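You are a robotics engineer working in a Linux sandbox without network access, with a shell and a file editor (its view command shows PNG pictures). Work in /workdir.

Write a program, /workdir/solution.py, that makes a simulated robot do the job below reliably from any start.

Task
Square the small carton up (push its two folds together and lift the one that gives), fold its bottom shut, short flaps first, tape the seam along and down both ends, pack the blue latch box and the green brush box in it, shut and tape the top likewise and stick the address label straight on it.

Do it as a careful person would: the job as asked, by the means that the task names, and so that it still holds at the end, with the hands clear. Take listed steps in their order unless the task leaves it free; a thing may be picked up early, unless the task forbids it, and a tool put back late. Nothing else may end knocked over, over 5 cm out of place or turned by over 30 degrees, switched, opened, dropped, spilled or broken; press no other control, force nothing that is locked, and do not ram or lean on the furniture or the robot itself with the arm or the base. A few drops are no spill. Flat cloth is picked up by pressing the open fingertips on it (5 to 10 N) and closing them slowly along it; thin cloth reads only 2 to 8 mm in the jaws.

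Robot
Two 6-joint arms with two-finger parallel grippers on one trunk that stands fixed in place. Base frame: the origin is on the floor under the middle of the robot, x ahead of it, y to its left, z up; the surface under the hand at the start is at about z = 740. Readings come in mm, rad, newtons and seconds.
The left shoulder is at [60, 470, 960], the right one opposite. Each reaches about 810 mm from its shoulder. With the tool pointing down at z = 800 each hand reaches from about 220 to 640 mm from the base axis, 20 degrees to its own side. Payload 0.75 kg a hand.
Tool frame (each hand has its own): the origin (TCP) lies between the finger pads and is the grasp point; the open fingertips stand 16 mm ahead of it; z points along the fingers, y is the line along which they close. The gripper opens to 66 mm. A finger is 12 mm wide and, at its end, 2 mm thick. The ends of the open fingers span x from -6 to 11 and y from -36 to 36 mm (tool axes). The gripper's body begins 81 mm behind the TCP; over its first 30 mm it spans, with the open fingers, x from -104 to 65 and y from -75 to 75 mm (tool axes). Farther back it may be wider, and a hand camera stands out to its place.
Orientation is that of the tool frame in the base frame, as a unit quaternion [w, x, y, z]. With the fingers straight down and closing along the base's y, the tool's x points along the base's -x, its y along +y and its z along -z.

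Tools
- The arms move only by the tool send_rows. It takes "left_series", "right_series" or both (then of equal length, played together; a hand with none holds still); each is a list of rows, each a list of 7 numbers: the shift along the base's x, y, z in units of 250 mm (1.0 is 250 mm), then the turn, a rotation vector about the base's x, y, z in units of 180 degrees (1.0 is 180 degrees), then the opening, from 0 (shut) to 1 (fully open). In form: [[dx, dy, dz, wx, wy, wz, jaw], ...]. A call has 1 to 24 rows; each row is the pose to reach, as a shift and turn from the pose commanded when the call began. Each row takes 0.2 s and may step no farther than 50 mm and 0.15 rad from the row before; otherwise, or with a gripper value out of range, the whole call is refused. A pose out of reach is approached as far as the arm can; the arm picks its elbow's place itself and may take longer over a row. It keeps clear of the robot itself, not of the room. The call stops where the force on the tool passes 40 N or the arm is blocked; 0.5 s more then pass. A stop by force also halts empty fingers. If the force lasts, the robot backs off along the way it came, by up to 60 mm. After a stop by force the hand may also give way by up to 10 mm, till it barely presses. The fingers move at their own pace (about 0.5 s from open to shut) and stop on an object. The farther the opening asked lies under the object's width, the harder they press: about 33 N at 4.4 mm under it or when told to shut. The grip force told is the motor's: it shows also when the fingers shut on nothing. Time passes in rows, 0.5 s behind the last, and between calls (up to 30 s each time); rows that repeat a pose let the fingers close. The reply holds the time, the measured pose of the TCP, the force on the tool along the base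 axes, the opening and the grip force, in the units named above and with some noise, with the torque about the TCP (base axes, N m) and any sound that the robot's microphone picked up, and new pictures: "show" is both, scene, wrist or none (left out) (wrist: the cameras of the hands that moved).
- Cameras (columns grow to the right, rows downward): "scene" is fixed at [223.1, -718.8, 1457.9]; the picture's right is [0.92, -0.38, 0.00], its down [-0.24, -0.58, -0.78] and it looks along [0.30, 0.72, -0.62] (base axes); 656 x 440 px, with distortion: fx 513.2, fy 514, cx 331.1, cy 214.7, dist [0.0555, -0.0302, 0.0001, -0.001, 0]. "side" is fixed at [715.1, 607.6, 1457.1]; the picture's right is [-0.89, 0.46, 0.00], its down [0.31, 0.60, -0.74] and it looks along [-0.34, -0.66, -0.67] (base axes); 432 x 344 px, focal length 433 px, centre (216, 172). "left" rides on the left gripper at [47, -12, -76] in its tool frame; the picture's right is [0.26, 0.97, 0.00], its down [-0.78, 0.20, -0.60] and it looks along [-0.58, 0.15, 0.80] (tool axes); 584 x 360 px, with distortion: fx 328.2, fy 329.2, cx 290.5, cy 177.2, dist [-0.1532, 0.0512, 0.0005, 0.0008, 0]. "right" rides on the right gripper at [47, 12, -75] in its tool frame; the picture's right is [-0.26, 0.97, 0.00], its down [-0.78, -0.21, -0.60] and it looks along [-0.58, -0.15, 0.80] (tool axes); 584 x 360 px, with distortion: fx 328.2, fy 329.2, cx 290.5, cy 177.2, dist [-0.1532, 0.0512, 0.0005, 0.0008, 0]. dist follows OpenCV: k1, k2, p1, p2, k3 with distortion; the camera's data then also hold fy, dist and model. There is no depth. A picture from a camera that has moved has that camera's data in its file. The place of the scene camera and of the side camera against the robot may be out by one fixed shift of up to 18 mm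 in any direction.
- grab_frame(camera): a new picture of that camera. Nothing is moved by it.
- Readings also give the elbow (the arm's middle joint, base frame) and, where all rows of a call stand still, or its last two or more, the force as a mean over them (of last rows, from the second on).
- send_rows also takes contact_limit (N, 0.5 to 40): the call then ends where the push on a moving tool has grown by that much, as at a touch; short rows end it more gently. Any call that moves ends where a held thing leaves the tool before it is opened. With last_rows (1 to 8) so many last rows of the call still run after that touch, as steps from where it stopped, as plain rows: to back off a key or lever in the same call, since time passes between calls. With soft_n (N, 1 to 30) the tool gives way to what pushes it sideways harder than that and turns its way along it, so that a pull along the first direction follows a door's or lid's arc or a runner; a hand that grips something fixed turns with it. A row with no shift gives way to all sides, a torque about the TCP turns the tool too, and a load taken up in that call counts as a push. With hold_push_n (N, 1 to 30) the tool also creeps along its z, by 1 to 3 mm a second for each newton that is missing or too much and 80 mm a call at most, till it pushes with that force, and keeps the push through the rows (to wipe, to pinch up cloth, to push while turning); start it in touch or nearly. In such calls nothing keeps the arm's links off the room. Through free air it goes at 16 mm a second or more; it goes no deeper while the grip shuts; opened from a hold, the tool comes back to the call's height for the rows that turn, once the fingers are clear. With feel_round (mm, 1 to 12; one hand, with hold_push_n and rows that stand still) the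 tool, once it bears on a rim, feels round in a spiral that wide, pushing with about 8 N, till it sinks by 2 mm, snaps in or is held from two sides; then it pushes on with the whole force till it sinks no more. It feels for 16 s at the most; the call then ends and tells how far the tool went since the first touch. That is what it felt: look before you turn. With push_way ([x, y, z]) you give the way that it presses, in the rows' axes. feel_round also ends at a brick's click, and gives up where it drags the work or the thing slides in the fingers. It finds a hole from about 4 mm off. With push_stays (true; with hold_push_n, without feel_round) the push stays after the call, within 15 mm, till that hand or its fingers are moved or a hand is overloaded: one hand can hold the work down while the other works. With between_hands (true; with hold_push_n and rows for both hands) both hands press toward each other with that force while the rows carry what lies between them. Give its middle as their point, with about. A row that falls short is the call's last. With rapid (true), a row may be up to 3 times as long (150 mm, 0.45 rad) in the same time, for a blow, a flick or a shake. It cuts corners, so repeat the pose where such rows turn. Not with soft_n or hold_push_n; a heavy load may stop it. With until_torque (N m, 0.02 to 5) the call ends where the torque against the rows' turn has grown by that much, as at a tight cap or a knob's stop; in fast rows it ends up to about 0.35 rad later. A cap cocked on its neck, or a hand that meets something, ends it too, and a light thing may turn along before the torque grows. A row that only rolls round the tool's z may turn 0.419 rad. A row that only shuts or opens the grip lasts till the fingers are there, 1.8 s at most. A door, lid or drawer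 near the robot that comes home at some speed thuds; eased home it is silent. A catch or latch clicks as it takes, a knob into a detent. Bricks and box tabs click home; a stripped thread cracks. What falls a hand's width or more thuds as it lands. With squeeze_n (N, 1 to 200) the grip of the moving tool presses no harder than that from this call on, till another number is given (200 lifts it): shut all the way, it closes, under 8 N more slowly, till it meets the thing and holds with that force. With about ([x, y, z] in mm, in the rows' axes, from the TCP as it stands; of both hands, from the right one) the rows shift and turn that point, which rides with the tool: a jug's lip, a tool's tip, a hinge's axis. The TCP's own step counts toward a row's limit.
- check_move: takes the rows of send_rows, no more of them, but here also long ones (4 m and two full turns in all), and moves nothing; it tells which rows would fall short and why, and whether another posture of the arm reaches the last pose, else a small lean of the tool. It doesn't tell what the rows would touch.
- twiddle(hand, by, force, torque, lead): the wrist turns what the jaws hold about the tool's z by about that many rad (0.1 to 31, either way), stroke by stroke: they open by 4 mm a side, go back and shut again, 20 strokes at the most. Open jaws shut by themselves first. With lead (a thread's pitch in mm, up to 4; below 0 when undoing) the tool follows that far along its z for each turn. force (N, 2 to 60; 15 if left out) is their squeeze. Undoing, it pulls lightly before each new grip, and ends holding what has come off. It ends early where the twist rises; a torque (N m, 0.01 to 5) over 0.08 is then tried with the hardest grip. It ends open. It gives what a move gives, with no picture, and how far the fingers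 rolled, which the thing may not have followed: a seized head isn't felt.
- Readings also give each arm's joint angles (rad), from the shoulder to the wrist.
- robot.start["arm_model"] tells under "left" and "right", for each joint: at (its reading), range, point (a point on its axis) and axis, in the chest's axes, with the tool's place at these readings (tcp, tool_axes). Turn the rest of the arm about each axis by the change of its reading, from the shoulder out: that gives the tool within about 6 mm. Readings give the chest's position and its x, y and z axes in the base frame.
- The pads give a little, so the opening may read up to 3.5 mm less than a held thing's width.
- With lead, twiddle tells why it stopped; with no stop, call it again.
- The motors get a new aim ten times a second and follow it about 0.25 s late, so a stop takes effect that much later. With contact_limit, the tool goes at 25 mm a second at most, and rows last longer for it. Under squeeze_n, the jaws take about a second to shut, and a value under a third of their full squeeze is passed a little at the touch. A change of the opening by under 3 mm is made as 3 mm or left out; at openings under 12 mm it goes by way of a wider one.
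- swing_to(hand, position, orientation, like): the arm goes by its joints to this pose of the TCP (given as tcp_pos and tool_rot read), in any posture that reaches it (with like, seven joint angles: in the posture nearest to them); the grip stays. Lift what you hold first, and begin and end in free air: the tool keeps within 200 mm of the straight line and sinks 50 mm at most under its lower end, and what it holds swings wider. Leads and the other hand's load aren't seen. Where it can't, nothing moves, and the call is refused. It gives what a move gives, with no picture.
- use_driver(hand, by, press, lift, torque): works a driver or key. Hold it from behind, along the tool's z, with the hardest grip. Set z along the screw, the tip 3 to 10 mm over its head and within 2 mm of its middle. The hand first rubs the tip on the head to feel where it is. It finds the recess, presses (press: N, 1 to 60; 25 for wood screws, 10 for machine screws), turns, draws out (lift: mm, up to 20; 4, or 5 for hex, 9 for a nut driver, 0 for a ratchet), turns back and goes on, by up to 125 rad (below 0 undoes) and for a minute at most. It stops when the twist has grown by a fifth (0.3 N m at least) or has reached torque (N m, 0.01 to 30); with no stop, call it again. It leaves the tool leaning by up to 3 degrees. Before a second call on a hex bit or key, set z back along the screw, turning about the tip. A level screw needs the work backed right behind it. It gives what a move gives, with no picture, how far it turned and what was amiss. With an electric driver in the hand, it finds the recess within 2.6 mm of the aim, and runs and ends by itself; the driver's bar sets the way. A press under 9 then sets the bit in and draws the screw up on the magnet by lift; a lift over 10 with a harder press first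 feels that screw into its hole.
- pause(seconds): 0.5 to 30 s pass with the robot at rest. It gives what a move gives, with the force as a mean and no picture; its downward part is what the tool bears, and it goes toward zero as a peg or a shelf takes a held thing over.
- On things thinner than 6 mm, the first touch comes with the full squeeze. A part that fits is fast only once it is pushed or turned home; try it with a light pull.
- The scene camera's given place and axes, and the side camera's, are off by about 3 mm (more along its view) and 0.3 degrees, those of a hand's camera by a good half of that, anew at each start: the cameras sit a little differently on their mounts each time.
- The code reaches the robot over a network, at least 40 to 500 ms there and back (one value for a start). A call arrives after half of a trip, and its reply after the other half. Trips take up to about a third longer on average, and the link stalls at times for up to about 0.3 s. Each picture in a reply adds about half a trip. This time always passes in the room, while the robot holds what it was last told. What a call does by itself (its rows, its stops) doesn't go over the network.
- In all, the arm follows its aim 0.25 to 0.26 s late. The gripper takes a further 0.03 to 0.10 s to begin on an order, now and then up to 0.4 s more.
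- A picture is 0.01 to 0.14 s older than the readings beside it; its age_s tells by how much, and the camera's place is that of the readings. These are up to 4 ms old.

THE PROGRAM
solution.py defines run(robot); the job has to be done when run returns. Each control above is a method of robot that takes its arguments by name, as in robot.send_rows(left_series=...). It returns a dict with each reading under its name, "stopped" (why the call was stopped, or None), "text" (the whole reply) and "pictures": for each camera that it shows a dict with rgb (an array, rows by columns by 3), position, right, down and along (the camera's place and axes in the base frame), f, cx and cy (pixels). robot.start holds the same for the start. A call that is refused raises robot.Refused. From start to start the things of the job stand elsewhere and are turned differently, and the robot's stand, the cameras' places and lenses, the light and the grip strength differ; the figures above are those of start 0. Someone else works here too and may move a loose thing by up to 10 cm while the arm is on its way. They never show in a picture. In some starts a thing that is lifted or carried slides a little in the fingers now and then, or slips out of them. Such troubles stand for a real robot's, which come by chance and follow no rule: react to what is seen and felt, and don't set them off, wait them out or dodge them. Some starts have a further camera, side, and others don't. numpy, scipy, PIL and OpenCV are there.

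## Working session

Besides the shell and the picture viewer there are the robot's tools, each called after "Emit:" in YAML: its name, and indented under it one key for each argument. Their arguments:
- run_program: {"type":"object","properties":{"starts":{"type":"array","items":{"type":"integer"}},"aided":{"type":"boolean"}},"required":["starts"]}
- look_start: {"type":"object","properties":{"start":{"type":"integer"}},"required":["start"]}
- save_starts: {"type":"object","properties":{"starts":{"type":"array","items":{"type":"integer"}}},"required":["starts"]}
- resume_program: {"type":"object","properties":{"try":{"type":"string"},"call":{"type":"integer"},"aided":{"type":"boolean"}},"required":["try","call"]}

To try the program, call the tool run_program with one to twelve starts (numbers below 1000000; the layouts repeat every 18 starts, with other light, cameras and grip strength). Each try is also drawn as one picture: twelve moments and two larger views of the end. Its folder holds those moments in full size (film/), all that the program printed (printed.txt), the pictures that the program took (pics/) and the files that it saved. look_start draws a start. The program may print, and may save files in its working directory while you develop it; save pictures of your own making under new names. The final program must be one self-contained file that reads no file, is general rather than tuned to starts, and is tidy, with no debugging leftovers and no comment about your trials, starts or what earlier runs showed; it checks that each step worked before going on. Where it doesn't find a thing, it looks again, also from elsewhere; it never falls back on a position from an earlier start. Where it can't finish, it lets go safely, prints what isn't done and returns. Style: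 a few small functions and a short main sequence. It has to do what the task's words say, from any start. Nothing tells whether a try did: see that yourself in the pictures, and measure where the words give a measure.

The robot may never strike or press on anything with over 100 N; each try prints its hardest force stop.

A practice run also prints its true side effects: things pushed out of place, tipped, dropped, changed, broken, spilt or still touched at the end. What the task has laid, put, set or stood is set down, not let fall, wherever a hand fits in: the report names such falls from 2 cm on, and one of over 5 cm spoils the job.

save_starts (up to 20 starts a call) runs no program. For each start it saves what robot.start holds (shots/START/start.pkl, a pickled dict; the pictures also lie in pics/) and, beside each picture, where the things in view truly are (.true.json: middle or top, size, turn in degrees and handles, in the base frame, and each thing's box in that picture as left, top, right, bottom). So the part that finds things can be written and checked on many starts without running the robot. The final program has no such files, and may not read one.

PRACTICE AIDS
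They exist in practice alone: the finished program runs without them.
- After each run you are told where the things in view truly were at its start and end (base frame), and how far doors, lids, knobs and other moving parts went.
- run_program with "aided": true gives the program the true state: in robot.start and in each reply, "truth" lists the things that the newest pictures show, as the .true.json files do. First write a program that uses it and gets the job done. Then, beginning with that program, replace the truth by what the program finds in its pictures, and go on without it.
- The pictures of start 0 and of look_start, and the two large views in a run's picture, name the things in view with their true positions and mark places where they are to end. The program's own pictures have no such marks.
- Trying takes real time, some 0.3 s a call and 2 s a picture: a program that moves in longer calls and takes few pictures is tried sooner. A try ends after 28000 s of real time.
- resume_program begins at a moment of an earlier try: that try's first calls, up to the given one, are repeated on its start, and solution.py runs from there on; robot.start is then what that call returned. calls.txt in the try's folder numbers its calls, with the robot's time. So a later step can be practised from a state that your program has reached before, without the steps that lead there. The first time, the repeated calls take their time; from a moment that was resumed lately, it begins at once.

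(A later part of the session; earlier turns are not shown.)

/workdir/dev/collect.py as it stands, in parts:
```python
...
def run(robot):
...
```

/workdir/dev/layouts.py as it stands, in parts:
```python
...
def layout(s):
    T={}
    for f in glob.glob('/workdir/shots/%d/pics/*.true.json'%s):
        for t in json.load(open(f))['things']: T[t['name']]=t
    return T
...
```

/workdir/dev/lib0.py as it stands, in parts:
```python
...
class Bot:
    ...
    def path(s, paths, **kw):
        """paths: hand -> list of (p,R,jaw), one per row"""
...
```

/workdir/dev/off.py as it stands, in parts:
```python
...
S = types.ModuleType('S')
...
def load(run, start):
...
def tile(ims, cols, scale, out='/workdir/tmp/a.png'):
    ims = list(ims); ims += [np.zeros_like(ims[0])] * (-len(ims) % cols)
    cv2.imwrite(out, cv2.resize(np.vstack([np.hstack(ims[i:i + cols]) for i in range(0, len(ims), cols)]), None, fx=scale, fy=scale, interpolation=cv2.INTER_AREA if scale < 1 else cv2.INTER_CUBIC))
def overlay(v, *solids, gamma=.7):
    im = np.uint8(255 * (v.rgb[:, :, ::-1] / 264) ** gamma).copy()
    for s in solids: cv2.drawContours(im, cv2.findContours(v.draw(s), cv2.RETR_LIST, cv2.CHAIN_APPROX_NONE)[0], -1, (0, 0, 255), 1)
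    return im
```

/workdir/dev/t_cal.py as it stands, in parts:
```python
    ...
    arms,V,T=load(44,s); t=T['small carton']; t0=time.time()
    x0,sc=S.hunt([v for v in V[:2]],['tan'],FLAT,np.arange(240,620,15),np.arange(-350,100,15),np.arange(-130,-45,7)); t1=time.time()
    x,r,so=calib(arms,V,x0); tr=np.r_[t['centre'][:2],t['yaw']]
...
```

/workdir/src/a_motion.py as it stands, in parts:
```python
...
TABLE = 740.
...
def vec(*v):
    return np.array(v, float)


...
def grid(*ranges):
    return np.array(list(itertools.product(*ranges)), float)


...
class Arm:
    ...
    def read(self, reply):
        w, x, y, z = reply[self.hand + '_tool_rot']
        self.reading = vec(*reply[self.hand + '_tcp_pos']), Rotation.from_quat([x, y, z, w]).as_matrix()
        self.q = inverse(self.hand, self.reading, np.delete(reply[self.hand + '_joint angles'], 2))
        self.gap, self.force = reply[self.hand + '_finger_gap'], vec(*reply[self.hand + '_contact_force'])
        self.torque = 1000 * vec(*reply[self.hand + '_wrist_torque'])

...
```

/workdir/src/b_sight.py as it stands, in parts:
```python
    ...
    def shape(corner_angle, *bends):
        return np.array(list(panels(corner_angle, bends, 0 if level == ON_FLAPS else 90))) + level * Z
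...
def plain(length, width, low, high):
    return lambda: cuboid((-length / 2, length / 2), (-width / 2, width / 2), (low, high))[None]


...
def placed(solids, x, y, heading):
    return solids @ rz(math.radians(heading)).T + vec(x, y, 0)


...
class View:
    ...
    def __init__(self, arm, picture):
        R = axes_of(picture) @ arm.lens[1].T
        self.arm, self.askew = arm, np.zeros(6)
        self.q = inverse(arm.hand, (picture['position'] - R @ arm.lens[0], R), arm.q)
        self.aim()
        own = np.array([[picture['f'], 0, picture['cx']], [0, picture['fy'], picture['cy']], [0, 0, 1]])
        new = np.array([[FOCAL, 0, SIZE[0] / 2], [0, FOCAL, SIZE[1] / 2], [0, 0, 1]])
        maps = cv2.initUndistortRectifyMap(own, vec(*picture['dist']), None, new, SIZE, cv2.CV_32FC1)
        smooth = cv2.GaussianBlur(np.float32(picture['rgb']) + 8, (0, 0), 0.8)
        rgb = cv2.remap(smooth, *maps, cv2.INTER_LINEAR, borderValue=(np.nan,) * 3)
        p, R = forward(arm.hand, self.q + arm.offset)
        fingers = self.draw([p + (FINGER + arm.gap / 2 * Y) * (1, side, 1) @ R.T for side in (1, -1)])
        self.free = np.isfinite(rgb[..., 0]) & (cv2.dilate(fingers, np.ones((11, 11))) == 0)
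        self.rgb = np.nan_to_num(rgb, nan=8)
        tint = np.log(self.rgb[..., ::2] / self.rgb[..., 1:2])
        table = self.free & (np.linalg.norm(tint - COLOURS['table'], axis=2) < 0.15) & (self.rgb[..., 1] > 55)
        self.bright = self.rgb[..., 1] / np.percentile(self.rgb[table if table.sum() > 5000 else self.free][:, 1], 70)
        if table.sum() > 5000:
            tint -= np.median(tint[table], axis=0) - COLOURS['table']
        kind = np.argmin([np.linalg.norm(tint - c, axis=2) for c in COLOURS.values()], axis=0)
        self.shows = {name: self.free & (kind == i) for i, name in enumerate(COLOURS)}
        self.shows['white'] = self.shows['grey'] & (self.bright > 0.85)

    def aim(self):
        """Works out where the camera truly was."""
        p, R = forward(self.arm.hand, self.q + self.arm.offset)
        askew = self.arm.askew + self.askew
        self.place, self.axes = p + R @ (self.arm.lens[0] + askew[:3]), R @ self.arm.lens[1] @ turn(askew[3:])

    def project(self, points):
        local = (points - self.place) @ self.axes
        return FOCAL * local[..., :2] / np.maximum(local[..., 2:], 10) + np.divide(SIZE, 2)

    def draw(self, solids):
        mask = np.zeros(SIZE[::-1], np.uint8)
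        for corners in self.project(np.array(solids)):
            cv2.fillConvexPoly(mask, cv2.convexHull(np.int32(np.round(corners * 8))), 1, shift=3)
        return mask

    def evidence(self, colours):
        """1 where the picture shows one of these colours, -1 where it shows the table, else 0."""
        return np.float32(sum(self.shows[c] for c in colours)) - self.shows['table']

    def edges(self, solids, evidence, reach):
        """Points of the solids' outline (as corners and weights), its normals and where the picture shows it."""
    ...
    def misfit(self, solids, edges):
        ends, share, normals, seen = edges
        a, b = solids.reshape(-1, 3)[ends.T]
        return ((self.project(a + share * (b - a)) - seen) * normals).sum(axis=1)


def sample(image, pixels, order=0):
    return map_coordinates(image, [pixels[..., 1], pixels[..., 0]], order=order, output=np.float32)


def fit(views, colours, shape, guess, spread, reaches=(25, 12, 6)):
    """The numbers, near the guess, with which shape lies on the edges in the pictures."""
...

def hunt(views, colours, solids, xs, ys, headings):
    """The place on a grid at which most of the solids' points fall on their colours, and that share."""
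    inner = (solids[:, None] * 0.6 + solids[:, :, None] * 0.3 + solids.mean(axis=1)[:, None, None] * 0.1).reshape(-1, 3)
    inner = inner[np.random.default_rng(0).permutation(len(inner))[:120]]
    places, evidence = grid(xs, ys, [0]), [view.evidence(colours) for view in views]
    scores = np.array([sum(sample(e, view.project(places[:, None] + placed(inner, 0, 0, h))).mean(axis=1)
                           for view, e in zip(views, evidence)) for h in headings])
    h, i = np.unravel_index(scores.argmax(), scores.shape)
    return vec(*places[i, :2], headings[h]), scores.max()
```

```bash
cd /workdir && python - <<'E'
s=open('src/b_sight.py').read()
s=s.replace('''        self.shows['white'] = self.shows['grey'] & (self.bright > 0.85)
''','''        self.shows['white'] = self.shows['grey'] & (self.bright > 0.85)
        self.shows['grey'] &= ~self.shows['white']
''')
s=s.replace('''        """1 where the picture shows one of these colours, -1 where it shows the table, else 0."""
        return np.float32(sum(self.shows[c] for c in colours)) - self.shows['table']
''','''        """For colours given as 'own/background': 1 where the picture shows the former, -1 for the latter, else 0."""
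        own, background = (sum(self.shows[c] for c in part.split()) for part in colours.split('/'))
        return np.float32(own - background)
''')
a=s.index('def hunt(')
s=s[:a]+'''def hunt(views, colours, solids, xs, ys, headings):
    """The place on a grid at which the solids' points fall on their colours and those round them do not."""
    middles = solids.mean(axis=1, keepdims=True)
    inner = (0.55 * solids[:, None] + 0.35 * solids[:, :, None] + 0.1 * middles[:, None]).reshape(-1, 3)
    inner = inner[np.random.default_rng(0).permutation(len(inner))[:120]]
    low, high = solids.min(axis=(0, 1)), solids.max(axis=(0, 1))
    rim = np.array([low + (high - low) * (a, b, 1) + (2 * a - 1, 2 * b - 1, 0) * vec(20, 20, 0)
                    for a, b in grid(*[np.linspace(0, 1, 5)] * 2) if a in (0, 1) or b in (0, 1)])
    places, scores = grid(xs, ys, [0])[:, None], np.zeros((len(headings), len(xs) * len(ys)))
    for view in views:
        evidence = view.evidence(colours)
        for score, heading in zip(scores, headings):
            inside, outside = (sample(evidence, view.project(places + placed(p, 0, 0, heading))) for p in (inner, rim))
            score += inside.mean(axis=1) - np.maximum(outside, 0).mean(axis=1)
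    h, i = np.unravel_index(scores.argmax(), scores.shape)
    return vec(*places[i, 0, :2], headings[h])


def agreement(views, colours, solids):
    """How well the pictures show the solids (1 at best), and how many mm of their outline they confirm."""
    inside, confirmed = [], 0
    for view in views:
        evidence = view.evidence(colours)
        inside.append(evidence[view.draw(solids) > 0])
        confirmed += 7 * (np.abs(view.misfit(solids, view.edges(solids, evidence, 4))) < 2.5).sum()
    inside = np.concatenate(inside)
    return inside.sum() / (np.abs(inside).sum() + 200), confirmed


def table_edges(views):
    """Where the table begins in front of the robot, and where it ends on the left."""
    def edge(run, points):
        votes = 0
        for view in views:
            lit = view.shows['table'] & (view.bright > 0.3) | view.shows['tan']
            votes = votes + sample(2. * lit - view.free, view.project(points)).reshape(len(run), -1).sum(axis=1)
        return run[np.cumsum(votes - 0.01).argmax()]

    xs, ys = np.arange(400, 150, -4), np.arange(100, 600, 4)
    front = edge(xs, grid(xs, range(-300, 200, 10), [TABLE]))
    return front, edge(ys, grid(ys, range(front + 20, 640, 10), [TABLE])[:, [1, 0, 2]])
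'''
open('src/b_sight.py','w').write(s)
E
sed -i "s/\['tan'\]/'tan\/table'/g; s/x0,sc=S.hunt/sc=0; x0=S.hunt/" dev/t_cal.py
cat > dev/t_find.py <<'E'
import sys; sys.path.insert(0,'/workdir/dev')
from t_cal import *
K={'blue latch box':('blue/table','blue white/table',S.plain(95,50,740,780),(230,700,-200,450),range(0,180,15),90,'blue'),
 'green brush box':('green/table','green white/table',S.plain(85,45,740,772),(230,700,-200,450),range(0,180,15),90,'green'),
 'address label':('white/table grey tan',)*2+(S.plain(114,76,815,815.2),(380,720,-150,350),range(-60,61,12),90,'address'),
 'yellow tape gun':('yellow orange/table','yellow orange tan/table',S.tape_gun,(450,850,-850,-380),range(-30,55,7),0,'yellow'),
 'carton leaflet':('white/table grey',)*2+(S.leaflet,(660,920,-480,50),range(-115,-64,7),0,'survey')}
ims=[]
for s in map(int,sys.argv[1].split(',')):
    arms,V,T=load(44,s); T={**layout(s),**T}; t=T['small carton']; tr=np.r_[t['centre'][:2],t['yaw']]; x=pickle.load(open('/workdir/tmp/edges%d.pkl'%s,'rb'))[1]
    for a,p in zip(arms.values(),x[3:27].reshape(2,2,6)): a.offset,a.askew=p
    for v in V: v.aim()
    U=[v for v in V if v.tag=='survey']; o='%2d %s %s'%(s,S.table_edges(U),S.table_edges([v for v in V if v.tag in('survey','calib')]))
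    for n,(c1,c2,sh,r,hs,dy,tag) in K.items():
        st=20 if 'leaf' in n else 10
        g=S.hunt(U,c1,sh(),np.arange(r[0],r[1],st),np.arange(r[2],r[3],st),list(hs)); shape=lambda x:S.placed(sh(),*x)
        g1=S.fit(U,c2,shape,g,np.array([15,15,10.]),(20,10,5)); W=[v for v in V if v.tag==tag] or U; g2=S.fit(W,c2,shape,g1,np.array([15,15,10.]),(12,6,4))
        e=''
        if n in T:
            c=S.placed(S.placed(np.r_[T[n]['centre'][:2],0]-np.r_[tr[:2],0],0,0,0),x[0],x[1],x[2]-tr[2]); hd=T[n]['yaw']+dy+x[2]-tr[2]
            if 'gun' in n: c=S.placed(S.vec(141.5,-50.5,0),c[0],c[1],hd)
            e=np.r_[S.placed(np.r_[g2[:2]-c[:2],0],0,0,-hd)[:2],(g2[2]-hd+90)%180-90]
        o+='\n    %-8s hunt %s survey %s close-truth %s  %.2f %d | %.2f %d'%(n[:8],g-g2,g1-g2,e,*S.agreement(U,c2,shape(g1)),*S.agreement(W,c2,shape(g2)))
        ims.append(overlay(W[1 if len(W)>1 else 0],shape(g2)))
    print(o)
tile(ims[:20],5,.55,'/workdir/tmp/%s.png'%sys.argv[2])
E
python dev/t_find.py 0,1,2,3,5,7 a > tmp/o1 & python dev/t_find.py 9,10,13,14,17,4 b; wait; cat tmp/o1
```

```text
 9 (np.int64(244), np.int64(376)) (np.int64(244), np.int64(392))
    blue lat hunt [10.7  3.  -4.2] survey [ 1.  -0.2  0.2] close-truth [-1.3  0.4  0.8]  0.57 560 | 0.44 280
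    green br hunt [ 0.1 -0.3  4.3] survey [ 0.2 -0.4 -1.8] close-truth [0.8 0.5 0.3]  0.77 602 | 0.90 259
    address  hunt [ 1.9  2.8 -1.1] survey [-0.7  1.7  0.2] close-truth [-0.9 -0.8 -0.3]  0.96 1400 | 0.98 546
    yellow t hunt [ 0.6 -8.  -2.4] survey [-1.4 -1.6 -0.8] close-truth [3.1 3.5 1. ]  0.98 917 | 0.97 406
    carton l hunt [1.4 3.5 4.7] survey [0.1 0.1 0. ] close-truth [-0.8  1.  -0.1]  0.96 3507 | 0.96 3507
10 (np.int64(240), np.int64(268)) (np.int64(240), np.int64(268))
    blue lat hunt [-0.8  3.5  0.6] survey [ 2.2 -0.9  0.2] close-truth [-2.  -1.  -0.2]  0.55 504 | 0.73 336
    green br hunt [ 2.5  0.1 -7.7] survey [ 0.9 -1.  -1.2] close-truth [-1.4  0.7  0.1]  0.83 651 | 0.93 245
    address  hunt [ 3.   0.7 -5.6] survey [2.4 0.7 0.5] close-truth [-1.9 -1.2  0.1]  0.95 861 | 0.98 609
    yellow t hunt [5.8 6.7 1.4] survey [ 1.5 -1.1  0.2] close-truth [1.3 6.2 1. ]  0.95 1050 | 0.97 469
    carton l hunt [20.2  7.  -2.7] survey [ 0.2  0.  -0. ] close-truth [0.3 1.3 0.1]  0.97 2597 | 0.96 2590
13 (np.int64(240), np.int64(468)) (np.int64(240), np.int64(468))
    blue lat hunt [ -8.9   7.3 -13.1] survey [-1.3  0.  -3.1] close-truth [ 0.7 -1.1 -0.3]  0.51 434 | 0.67 413
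    green br hunt [-0.8 -4.5  1.4] survey [-1.6  0.3  0.7] close-truth [2.1 1.  0.2]  0.84 364 | 0.93 252
    address  hunt [ 1.3 -2.9  0.5] survey [-2.7  0.2 -0.4] close-truth [ 1.5 -0.9  0.1]  0.91 1316 | 0.89 714
    yellow t hunt [3.  5.3 2.5] survey [ 1.  -1.8 -0.1] close-truth [0.6 2.6 0.1]  0.97 931 | 0.98 441
    carton l hunt [-5.6 -1.2  3.6] survey [ 0.1 -0.  -0. ] close-truth [-0.1 -2.  -0. ]  0.92 3038 | 0.92 3038
14 (np.int64(244), np.int64(316)) (np.int64(248), np.int64(316))
    blue lat hunt [0. 0. 0.] survey [0. 0. 0.] close-truth [-266.5  -18.    75.6]  -0.90 0 | 0.00 0
    green br hunt [-0.4  0.2  0.7] survey [-0.2  2.5 -0.4] close-truth [-2.7 -2.6 -0.1]  0.72 532 | 0.81 252
    address  hunt [-4.2  2.7 -1.4] survey [-3.7  2.2  0.1] close-truth [2.7 0.4 0. ]  0.96 1274 | 0.98 644
    yellow t hunt [  0.7 -11.6  -3.2] survey [-0.7 -1.  -0.4] close-truth [-1.4  5.3  0.8]  0.97 889 | 0.98 609
    carton l hunt [-3.4 -5.5 -3.9] survey [ 0.   0.1 -0. ] close-truth [ 1.2 -2.7 -0.5]  0.85 3262 | 0.85 3255
17 (np.int64(292), np.int64(424)) (np.int64(288), np.int64(424))
    blue lat hunt [-3.2  1.1 -1. ] survey [-0.5 -0.3  0.7] close-truth [-1.9  0.3 -0.4]  0.60 602 | 0.70 287
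    green br hunt [5.  3.6 6.9] survey [0.6 0.2 0.5] close-truth [ 1.4  0.4 -1.3]  0.82 728 | 0.89 413
    address  hunt [-3.3 -0.8  1.2] survey [-0.9  0.3 -0. ] close-truth [ 1.7 -1.1 -0.6]  0.95 1442 | 0.97 672
    yellow t hunt [-2.6 11.9  4.3] survey [-0.1  0.6  0.5] close-truth [-1.   0.4 -0.7]  0.97 861 | 0.96 448
    carton l hunt [-21.8  11.4  -0.6] survey [ 0.   0.1 -0. ] close-truth [ 0.8 -3.5 -0.8]  0.95 3122 | 0.95 3115
 4 (np.int64(296), np.int64(320)) (np.int64(296), np.int64(320))
    blue lat hunt [ 2.4 -0.3 -9. ] survey [ 1.1 -1.5  0.9] close-truth [-1.5 -2.3 -0.7]  0.54 357 | 0.64 231
    green br hunt [-1.5 -3.7 -1.7] survey [ 0.2 -0.3 -0.7] close-truth [-0.7 -2.  -1. ]  0.80 693 | 0.92 245
    address  hunt [-1.3  0.7  4.2] survey [-1.   0.8  0.2] close-truth [ 1.7 -0.3  0. ]  0.96 952 | 0.97 700
    yellow t hunt [-5.2 -9.6 -3. ] survey [-1.1  0.4  0.3] close-truth [1.5 2.5 0.3]  0.96 847 | 0.97 364
    carton l hunt [-8.9  8.   1.2] survey [ 0. -0. -0.] close-truth   0.97 2702 | 0.97 2695
 0 (np.int64(196), np.int64(476)) (np.int64(188), np.int64(468))
    blue lat hunt [-6.8 12.5  6.2] survey [-0.7  0.7 -1.9] close-truth [ 1.  -2.6 -1.1]  0.55 560 | 0.63 322
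    green br hunt [6.  2.  1.7] survey [ 1.  -0.1  0.3] close-truth [ 0.7 -0.9 -0.6]  0.82 294 | 0.90 259
    address  hunt [-5.3  1.5  5.2] survey [-1.3 -1.5 -0.6] close-truth [ 0.5 -1.9 -0.1]  0.94 1274 | 0.95 700
    yellow t hunt [ 25.9 -15.6  -8.3] survey [0.5 2.2 0.2] close-truth [-0.6 -2.2 -0.6]  0.98 602 | 0.98 336
    carton l hunt [22.9 12.2  3.7] survey [ 0.1 -0.  -0. ] close-truth [1.8 1.6 0.4]  0.96 3024 | 0.96 3031
 1 (np.int64(240), np.int64(476)) (np.int64(240), np.int64(476))
    blue lat hunt [-5.9 -4.3  3.9] survey [-2.   3.3 -0.2] close-truth [-0.6 -1.5  0.2]  0.50 434 | 0.60 182
    green br hunt [-3.5  3.1  8.1] survey [ 1.7 -0.2  0.5] close-truth [ 0.9  0.5 -1.1]  0.74 560 | 0.87 287
    address  hunt [ 2.2 -1.4 -7.1] survey [-0.3 -2.1 -1. ] close-truth [ 0.2 -1.1  0.2]  0.97 1379 | 0.69 707
    yellow t hunt [ 3.1 -6.8 -3.1] survey [-2.3  0.6  0. ] close-truth [-1.7 -1.6 -0.8]  0.96 952 | 0.98 546
    carton l hunt [ 11.5 -15.7  -8.6] survey [0.1 0.1 0. ] close-truth   0.96 2898 | 0.96 2912
 2 (np.int64(188), np.int64(220)) (np.int64(188), np.int64(220))
    blue lat hunt [-12.5  13.7 -25.1] survey [-2.6  2.4 -6. ] close-truth [0.4 0.1 0.9]  0.58 462 | 0.70 259
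    green br hunt [-3.6  7.2  0.9] survey [ 0.7 -0.2 -0.2] close-truth [ 0.1  0.3 -0. ]  0.73 602 | 0.91 252
    address  hunt [0.3 3.8 4.7] survey [ 1.6 -2.5  0.6] close-truth [-0.2  0.7  0.1]  0.91 735 | 0.97 700
    yellow t hunt [ -6.8 -70.5 -18.1] survey [  0.8 -10.7  -2.8] close-truth [-2.8  2.9 -0.1]  0.94 322 | 0.97 525
    carton l hunt [2.3 4.2 4.7] survey [-0. -0. -0.] close-truth [ 1.8 -1.6  0.1]  0.93 2436 | 0.93 2450
 3 (np.int64(176), np.int64(472)) (np.int64(172), np.int64(472))
    blue lat hunt [-3.5  4.9  1. ] survey [-0.1 -0.1  2.3] close-truth [27.9 -4.3  0.4]  0.11 196 | 0.17 105
    green br hunt [ -4.3  11.5 -15. ] survey [-1.1  1.9 -2.2] close-truth [23.1 15.2 89.4]  0.78 63 | 0.02 91
    address  hunt [-6.4  2.3  5.7] survey [-0.5 -1.2  0.3] close-truth [ 2.9  0.1 -1.3]  0.95 1519 | 0.96 686
    yellow t hunt [2.3 3.5 1.8] survey [-1.1  1.2  0.3] close-truth [-2.8  1.  -0.4]  0.98 910 | 0.97 462
    carton l hunt [18.1 14.3  1.2] survey [ 0.2 -0.1  0. ] close-truth [ 1.9  0.8 -0.8]  0.92 2408 | 0.92 2394
 5 (np.int64(240), np.int64(480)) (np.int64(240), np.int64(480))
    blue lat hunt [  3.2   3.5 -18. ] survey [ 0.4  1.  -0.7] close-truth [-1.9 -0.9  0.1]  0.51 448 | 0.56 168
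    green br hunt [-0.9 -1.5  8.5] survey [-1.5  0.6  0.8] close-truth [-1.1 -3.  -0.4]  0.76 420 | 0.91 252
    address  hunt [-0.7 -3.  -5.8] survey [-2.1 -1.  -0.6] close-truth [ 0.8 -0.4 -0.1]  0.92 1120 | 0.95 700
    yellow t hunt [ 2.9  2.4 -0.1] survey [0.2 0.5 0.3] close-truth [-0.2  3.3  0.1]  0.97 1141 | 0.96 595
    carton l hunt [  6.4 -17.9  -6.7] survey [ 0.  -0.1 -0. ] close-truth [-0.8  0.1 -0.2]  0.97 2765 | 0.97 2723
 7 (np.int64(176), np.int64(316)) (np.int64(176), np.int64(316))
    blue lat hunt [-3.2  2.1 -2. ] survey [0.7 1.2 1.7] close-truth [ 1.6 -1.2 -0.4]  0.57 616 | 0.47 189
    green br hunt [-0.2  3.8  3.6] survey [-0.2  0.1  1.1] close-truth [ 0.6 -2.5  0. ]  0.81 504 | 0.90 252
    address  hunt [-0.1 -0.1  0.5] survey [-2.   0.4  0.3] close-truth [-1.4  0.8  1.1]  0.95 1274 | 0.95 665
    yellow t hunt [26.4 -9.1 -1.9] survey [-0.4  1.1  0.2] close-truth [3.7 1.9 0.5]  0.98 518 | 0.98 434
    carton l hunt [-13.7 -10.5  -1.4] survey [ 0.1  0.  -0. ] close-truth [-2.5 -1.3  0. ]  0.96 2436 | 0.96 2450
```

View /workdir/tmp/a.png

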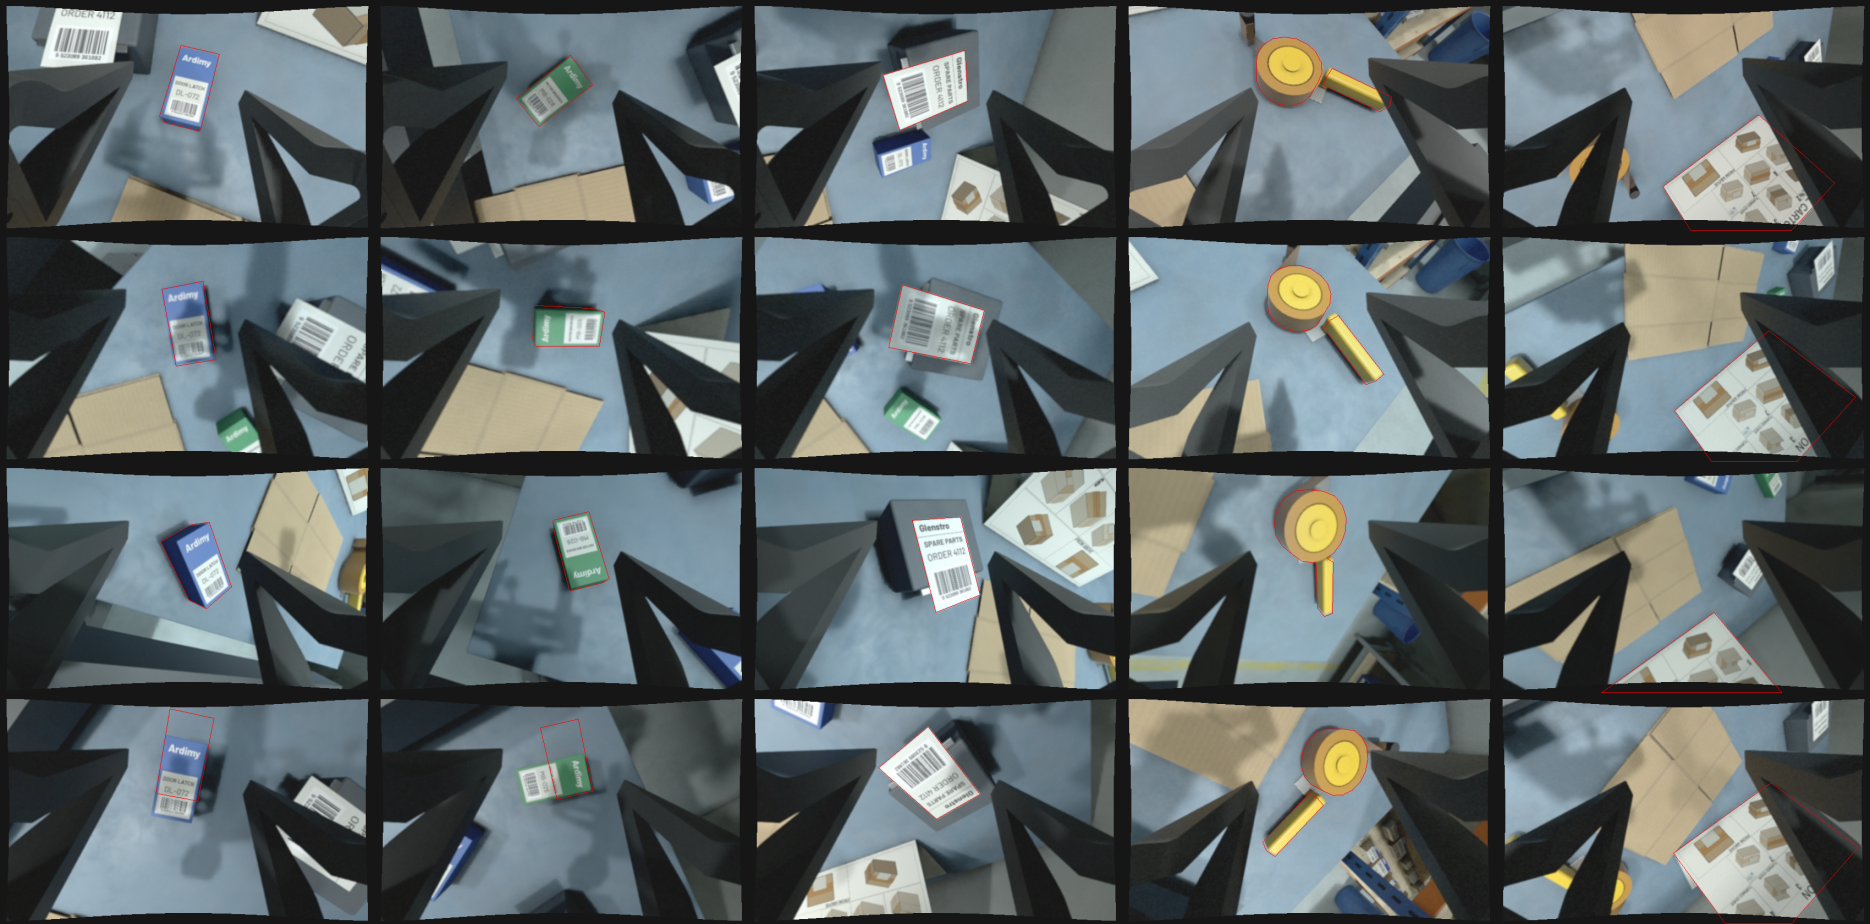

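```bash
cd /workdir/dev && for f in e1 e2 e3 e13; do echo "#### $f"; cat $f.py; done; sed -n 1,93p devtools.py | grep -v '^import' | cut -c1-220 | sed -n 30,93p
```

```text
#### e1
def run(robot):
    b = begin(robot)
    RL, RR = tilt(-90, 40, -90), tilt(90, 15, 90); P = (2.5, -33, 16)
    b.swing({'left': tip([440, 75, 850], RL), 'right': at([445, -335, 850], RR, P)}, jaws={'left': 0, 'right': 1})
    b.move({'left': tip([445, 70, 760], RL), 'right': at([445, -332, 760], RR, P)})
    b.trim('left', 'right'); say(b, 'trim')
    b.shift({'left': -24 * Z, 'right': -28 * Z}, 5); say(b, 'down')
    z0 = where(b.right, P)[2]; log('z0', z0)
    b.shift({'left': -14 * Y + 2 * Z, 'right': 14 * Z + 8 * Y}, 5)
    c = vec(*b.robot.truth['small carton']['centre'])
    servo(b, 'right', [c[0], c[1] - 264, z0 + 8.7], P); say(b, 'at %.1f' % (where(b.right, P)[2] - z0))
    b.shift({'right': 12 * Y}, 3); say(b, 'in %.1f' % (where(b.right, P)[2] - z0))
    b.shift({'right': 17 * Y, 'left': -12 * Y - 6 * X}, 4); say(b, 'in %.1f' % (where(b.right, P)[2] - z0))
    b.shift({'right': 3 * Y + 30 * Z}, 4); say(b, 'lift')
    if wall(b) < 5: return
    B = vec(*b.robot.truth['small carton']['centre']) + vec(0, -110, 1.5)
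    arc = lambda a, r=150: at(B + vec(0, -r * math.cos(math.radians(a)), r * math.sin(math.radians(a)) - 4), RR, P)
    b.move({'right': [arc(20, 138), arc(30, 145)], 'left': [(b.left.goal[0] + k * (Y + .5 * X), RL) for k in (5, 10)]}, 8); say(b, '30')
    b.move({'right': [arc(a) for a in (40, 50, 60)]}, 10); say(b, '60'); snap(b, 'scene')
    mark(b, 'w60', B=B)
    b.move({'right': [arc(a) for a in (70, 80, 90)]}, 10); say(b, '90'); snap(b, 'scene', 'side', 'right')
    mark(b, 'w90', B=B)
    b.shift({'right': -60 * Y}, 8); say(b, 'back'); snap(b, 'scene')
    b.shift({'right': -40 * Y + 30 * Z}, 8); say(b, 'back'); snap(b, 'scene', 'side')
    b.take(b.robot.pause(seconds=5)); snap(b, 'scene'); say(b, 'wait')
#### e2
def run(robot):
    b = begin(robot); B = b.extra['B']; RL = b.left.goal[1]
    N = (2.5, 33, 16); R1 = tilt(90, -4, 90)
    say(b, 'start')
    top = where(b.right, N); top[2] = 892 - 4
    b.move({'right': at(top, R1, N)}, 8); say(b, 'press')
    b.move({'left': [(b.left.goal[0] + vec(-10, 30, 40), RL), tip([380, 250, 950], tilt(-60, 20))]}, 30); say(b, 'left away')
    mark(b, 'held90', B=B, top=top)
    arc = lambda a, dz=0: at(top + vec(0, -150 * math.cos(math.radians(a)), 150 * math.sin(math.radians(a)) - 150 + dz), R1, N)
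    for a in (105, 120, 135):
        b.move({'right': [arc(a - 7), arc(a)]}, 8); say(b, str(a))
    snap(b, 'scene')
    b.move({'right': [arc(130, 8), arc(120, 12)]}, 6); say(b, 'b120')
    b.move({'right': [arc(110, 14), arc(105, 16)]}, 6); say(b, 'b105')
    b.move({'right': [arc(95, 18), arc(90, 20)]}, 6); say(b, 'b90')
    b.shift({'right': 40 * Z}); snap(b, 'scene', 'side'); say(b, 'up')
    mark(b, 'set')
#### e3
def run(robot):
    b = begin(robot); b.right.sag[:] = np.radians([.4, .2, .2, -1.1, -1.6, 1.3])
    c, R = cframe(b); say(b, 'start')
    back = vec(*b.robot.truth['small carton back bottom flap']['pivot']); e3 = unit(R[:, 2] * [1, 1, 0])
    Rg = frame(e3, -Z)
    b.move({'right': (vec(300, -200, 1020), tilt(30, 40, 90))}); say(b, 'up')
    b.move({'right': [(back - 105 * e3 + 60 * Z, Rg), (back - 105 * e3, Rg)]}); b.trim('right'); say(b, 'before'); log(np.degrees(b.right.q))
    snap(b, 'scene', 'right')
    b.move({'right': (back + 6 * e3, Rg)}, 15); say(b, 'in')
    b.grip('right', 0); say(b, 'grip'); mark(b, 'pinch')
    ax = np.cross(Z, e3); P = vec(380, -160, 1000)
    b.move({'right': [(b.right.goal[0] + 50 * Z, Rg)]}, 15); say(b, 'lift')
    b.move({'right': [(P, rot(ax, 45) @ Rg), (P, rot(ax, 90) @ Rg)]}, 15); say(b, 'pitched'); snap(b, 'scene', 'side')
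    Rd = rot(Z, -105) @ rot(ax, 90) @ Rg; goal = vec(400, -90, 0) + 77 * flat(-105)
    b.move({'right': [(P, rot(Z, -50) @ rot(ax, 90) @ Rg), (goal + 1000 * Z, Rd), (goal + 940 * Z, Rd)]}, 15); b.trim('right'); say(b, 'yawed'); log(np.degrees(b.right.q))
    b.move({'right': (goal + 912 * Z, Rd)}, 6); say(b, 'down'); snap(b, 'scene', 'side')
    b.grip('right', 0.6); say(b, 'open')
    b.shift({'right': 120 * Z}, 20); say(b, 'out'); snap(b, 'scene', 'side')
    mark(b, 'stood')
#### e13
sg = {'left': 1, 'right': -1}
def leaning(toward, deg, y): return frame(-Z * math.cos(math.radians(deg)) - toward * math.sin(math.radians(deg)), y)
def splay(b, c, hd, to=None):
    d, n = flat(hd), flat(hd - 90)
    def P(h, a, up=0, c=c):
        s = sg[h]; H = c + s * 75 * n + 50.7 * Z
        return around(tip(H + s * (1.75 * n + 35 * d) + (44 + up) * Z, leaning(s * d, 22, n)), H, rot(np.cross(Z, s * n), a))
    b.swing({h: P(h, 0, 52) for h in HANDS}, {h: .9 for h in HANDS}); b.move({h: P(h, 0) for h in HANDS}, 15); b.trim(*HANDS); say(b, 'over')
    b.move({h: [P(h, 0)] * 3 for h in HANDS}, jaws={h: 0 for h in HANDS}); say(b, 'pinch')
    if to is not None:
        b.move({h: [P(h, 0, 8), P(h, 0, 8, to), P(h, 0, 0, to)] for h in HANDS}, 12); c = to; say(b, 'carried')
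    b.move({h: [P(h, a, 0, c) for a in (15, 30, 45, 60, 75, 75, 75, 75, 75, 75)] for h in HANDS}, 12); say(b, 'bent'); snap(b, 'side')
    b.move({h: [P(h, a, 0, c) for a in (60, 42)] for h in HANDS}, 12)
    b.move({h: [P(h, 42, 0, c)] * 2 for h in HANDS}, jaws={h: .5 for h in HANDS}); b.move({h: [P(h, 42, 50, c), P(h, 15, 90, c)] for h in HANDS}); say(b, 'splayed')
def crease(b, c, hd, to=None):
    d = flat(hd); R = {h: leaning(sg[h] * d, 8, -d * sg[h]) for h in HANDS}
    def P(h, s, z, gap):
        "inner fingertip s inside the wall, z over the hinge"
        return at(c + sg[h] * (110 - s) * d + (46.7 + z) * Z, R[h], (2.5, gap / 2, 16))
    hold = lambda up: tip(c + 113 * d + (46.7 + 42 + up) * Z, leaning(d, 5 + up / 5, -d))
    b.swing({'left': hold(60)}, {'left': 1}); b.move({'left': hold(0)}, 20); b.grip('left', 0); say(b, 'held')
    if to is not None: c = to; b.move({'left': hold(0)}, 8); say(b, 'slid')
    b.swing({'right': P('right', -22, 95, 66)}, {'right': 1}); b.move({'right': P('right', -22, 55, 66)}, 20)
    for h in ('right', 'left'):
        if h == 'left': b.grip(h, 1); b.move({h: [hold(50), P(h, -22, 95, 66), P(h, -22, 55, 66)]})
        b.move({h: [P(h, *p, 66) for p in ((0, 55), (25, 48), (42, 28), (46, 0), (42, -25), (36, -38))]}, 10); say(b, 'down', [h])
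        b.move({h: [P(h, 36 - 24 * t, -38, 66 - 49 * t) for t in (.25, .5, .75, 1, 1, 1)]}, 6, {h: 17 / 66}); b.take(b.robot.pause(seconds=1.5)); say(b, 'squeezed', [h]); snap(b, 'side')
    b.move({h: [P(h, 25, -36, 40), P(h, 38, -25, 60)] for h in HANDS}, 8, {h: 60 / 66 for h in HANDS}); b.move({h: [P(h, 42, 10, 60), P(h, 10, 95, 60)] for h in HANDS}, 20); say(b, 'creased')
def longs(b, c, hd):
    d, n = flat(hd), flat(hd - 90)
    def P(h, a, r=55, lean=45, off=5):
        s = sg[h]; H = c + s * 75 * n + 50.7 * Z
        return tip(H + rot(np.cross(s * n, Z), a) @ (r * Z + s * off * n), tilt(hd - 45 + 90 + 90 * s, lean, 180))
    b.swing({h: (P(h, -65, 70)[0] + 90 * Z + sg[h] * 30 * n, P(h, -65)[1]) for h in HANDS}, {h: 0 for h in HANDS})
    b.move({h: [P(h, -68, 95), P(h, -62, 60)] for h in HANDS}, 20); say(b, 'ready')
    b.move({h: [P(h, a) for a in (-45, -30, -15, 0, 15, 30, 45)] for h in HANDS}, 12); say(b, 'half')
    b.move({h: [P(h, a, 50) for a in (60, 75, 90, 100)] for h in HANDS}, 10); b.take(b.robot.pause(seconds=1.5)); say(b, 'shut'); snap(b, 'side')
    b.move({h: [P(h, 60, 50), P(h, 35, 55), P(h, 10, 120)] for h in HANDS}, 15); say(b, 'let go')
def run(robot):
    b = begin(robot); snap(b, 'scene'); c, hd = work(b); to = vec(370, -65, c[2])
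    splay(b, c, hd, to); c = to; mark(b, 'splayed')
    crease(b, c, hd); mark(b, 'creased')
    longs(b, c, hd); snap(b, 'side'); mark(b, 'longs')
def mark(b, name, **extra):
    st = {h: dict(offset=a.offset, jaw=a.jaw, told=a.told, aim=a.aim, sag=a.sag, push=a.push, point=a.point, weight=a.weight, mass=a.mass) for h, a in b.arm.items()}
    pickle.dump(dict(v=2, n=b.robot.n, arms=st, truth=b.robot.truth, extra=extra), open('mark_%s.pkl' % name, 'wb')); log('== mark', name, 'call', b.robot.n)
def begin(robot):
    b = Body(Rec(robot)); b.extra = {}
    b.robot.truth.update({t['name']: t for t in robot.start.get('truth', [])})
    if RESUME:
        import base64
        st = pickle.loads(base64.b64decode(RESUME)); b.robot.n = st['n']; b.extra = st['extra']
        b.robot.truth = {**st['truth'], **b.robot.truth}
        for h, a in b.arm.items(): a.__dict__.update(st['arms'][h])
        if 'v' not in st:
            for a, w in ((b.left, [.86, -.73, .08]), (b.right, [-.96, -.86, .06])):
                a.told = a.told[0] + vec(0, -.9, 8.5), a.told[1] @ turn(np.radians(w)); a.sag = np.zeros(6)
        return b
    b.left.offset = np.radians([1.5, .1, .35, -3.5, -1.7, 1.5]); b.right.offset = np.radians([.4, .8, -.4, -2.2, .46, -1.3])
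    for a in b.arm.values(): a.aim = a.q + a.offset; a.jaw = 1. if a.gap > 60 else 0.
    return b
def at(point, R, local): return np.asarray(point, float) - R @ np.asarray(local, float), R
def where(arm, local): return arm.pose[0] + arm.pose[1] @ np.asarray(local, float)
def servo(b, h, target, local=(0, 0, 16), axes=(0, 1, 2), n=4, tol=0.7):
    for _ in range(n):
        d = np.zeros(3); e = np.asarray(target, float) - where(b.arm[h], local)
        d[list(axes)] = e[list(axes)]
        if np.linalg.norm(d) < tol: break
        b.shift({h: d * 0.9}, 5)
def wall(b): return b.robot.truth['small carton left wall']['now']
def cframe(b):
    """true carton frame: centre, axes (e1 to left wall, e2 front->back, e3 bottom->top)"""
    T = {t['name']: t for t in b.reply['truth']}; A, P = [], []
    for n, d, h in (('left', vec(111.75, 0, 0), 46.7), ('right', vec(-111.75, 0, 0), 46.7), ('back', vec(0, 76.75, 0), 50.7), ('front', vec(0, -76.75, 0), 50.7)):
        w = T.get('small carton %s wall' % n if n != 'front' else 'small carton')
        if w: A.append(d); P.append(w['centre'])
        for e, s in (('bottom', -1), ('top', 1)):
            f = T.get('small carton %s %s flap' % (n, e))
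            if f: A.append(d + s * h * Z); P.append(f['pivot'])
    A, P = np.array(A), np.array(P, float)
    R = Rotation.align_vectors(P - P.mean(0), A - A.mean(0))[0].as_matrix()
    return P.mean(0) - R @ A.mean(0), R
def cstate(b):
    try: c, R = cframe(b)
    except Exception: return ''
    return 'c(%d %d %d) h%d e1z%.2f e2z%.2f e3z%.2f' % (*c, math.degrees(math.atan2(R[1, 0], R[0, 0])), *R[2])
def around(pose, point, R): return point + R @ (pose[0] - point), R @ pose[1]
def flat(deg): return vec(math.cos(math.radians(deg)), math.sin(math.radians(deg)), 0)
def look_pose(hand, eye, target, up, row=80):
    """Tool pose that puts the hand camera at eye, with target on the middle column at this row; up is the picture's up."""
    s = -SIDE[hand]; right = unit([.26 * s, .97, 0]); along = unit([-.58, .15 * s, .80]); down = np.cross(along, right)
    ray = unit(along + down * (row - 177) / 329)
    R = frame(np.asarray(target, float) - eye, up) @ frame(ray, -down).T
    return eye - R @ vec(47, -12 * s, -75.5), R
DRY = False
def work(b, nominal=(390, -110, 866.3), heading=140):
    """centre and heading (toward the near-left end) of the standing carton"""
    if DRY: return vec(*nominal), heading
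    c, R = cframe(b); hd = math.degrees(math.atan2(R[1, 0], R[0, 0]))
    return c, (hd - heading + 90) % 180 - 90 + heading
sg = {'left': 1, 'right': -1}
def leaning(toward, deg, y): return frame(-Z * math.cos(math.radians(deg)) - toward * math.sin(math.radians(deg)), y)
def thing(b, name):
    t = b.robot.truth.get(name); return t and {k: v for k, v in t.items() if k not in ('name', 'box', 'size')}
def news(b):
    log('   names', [n for n in b.robot.truth if not n.startswith('small carton')])
```

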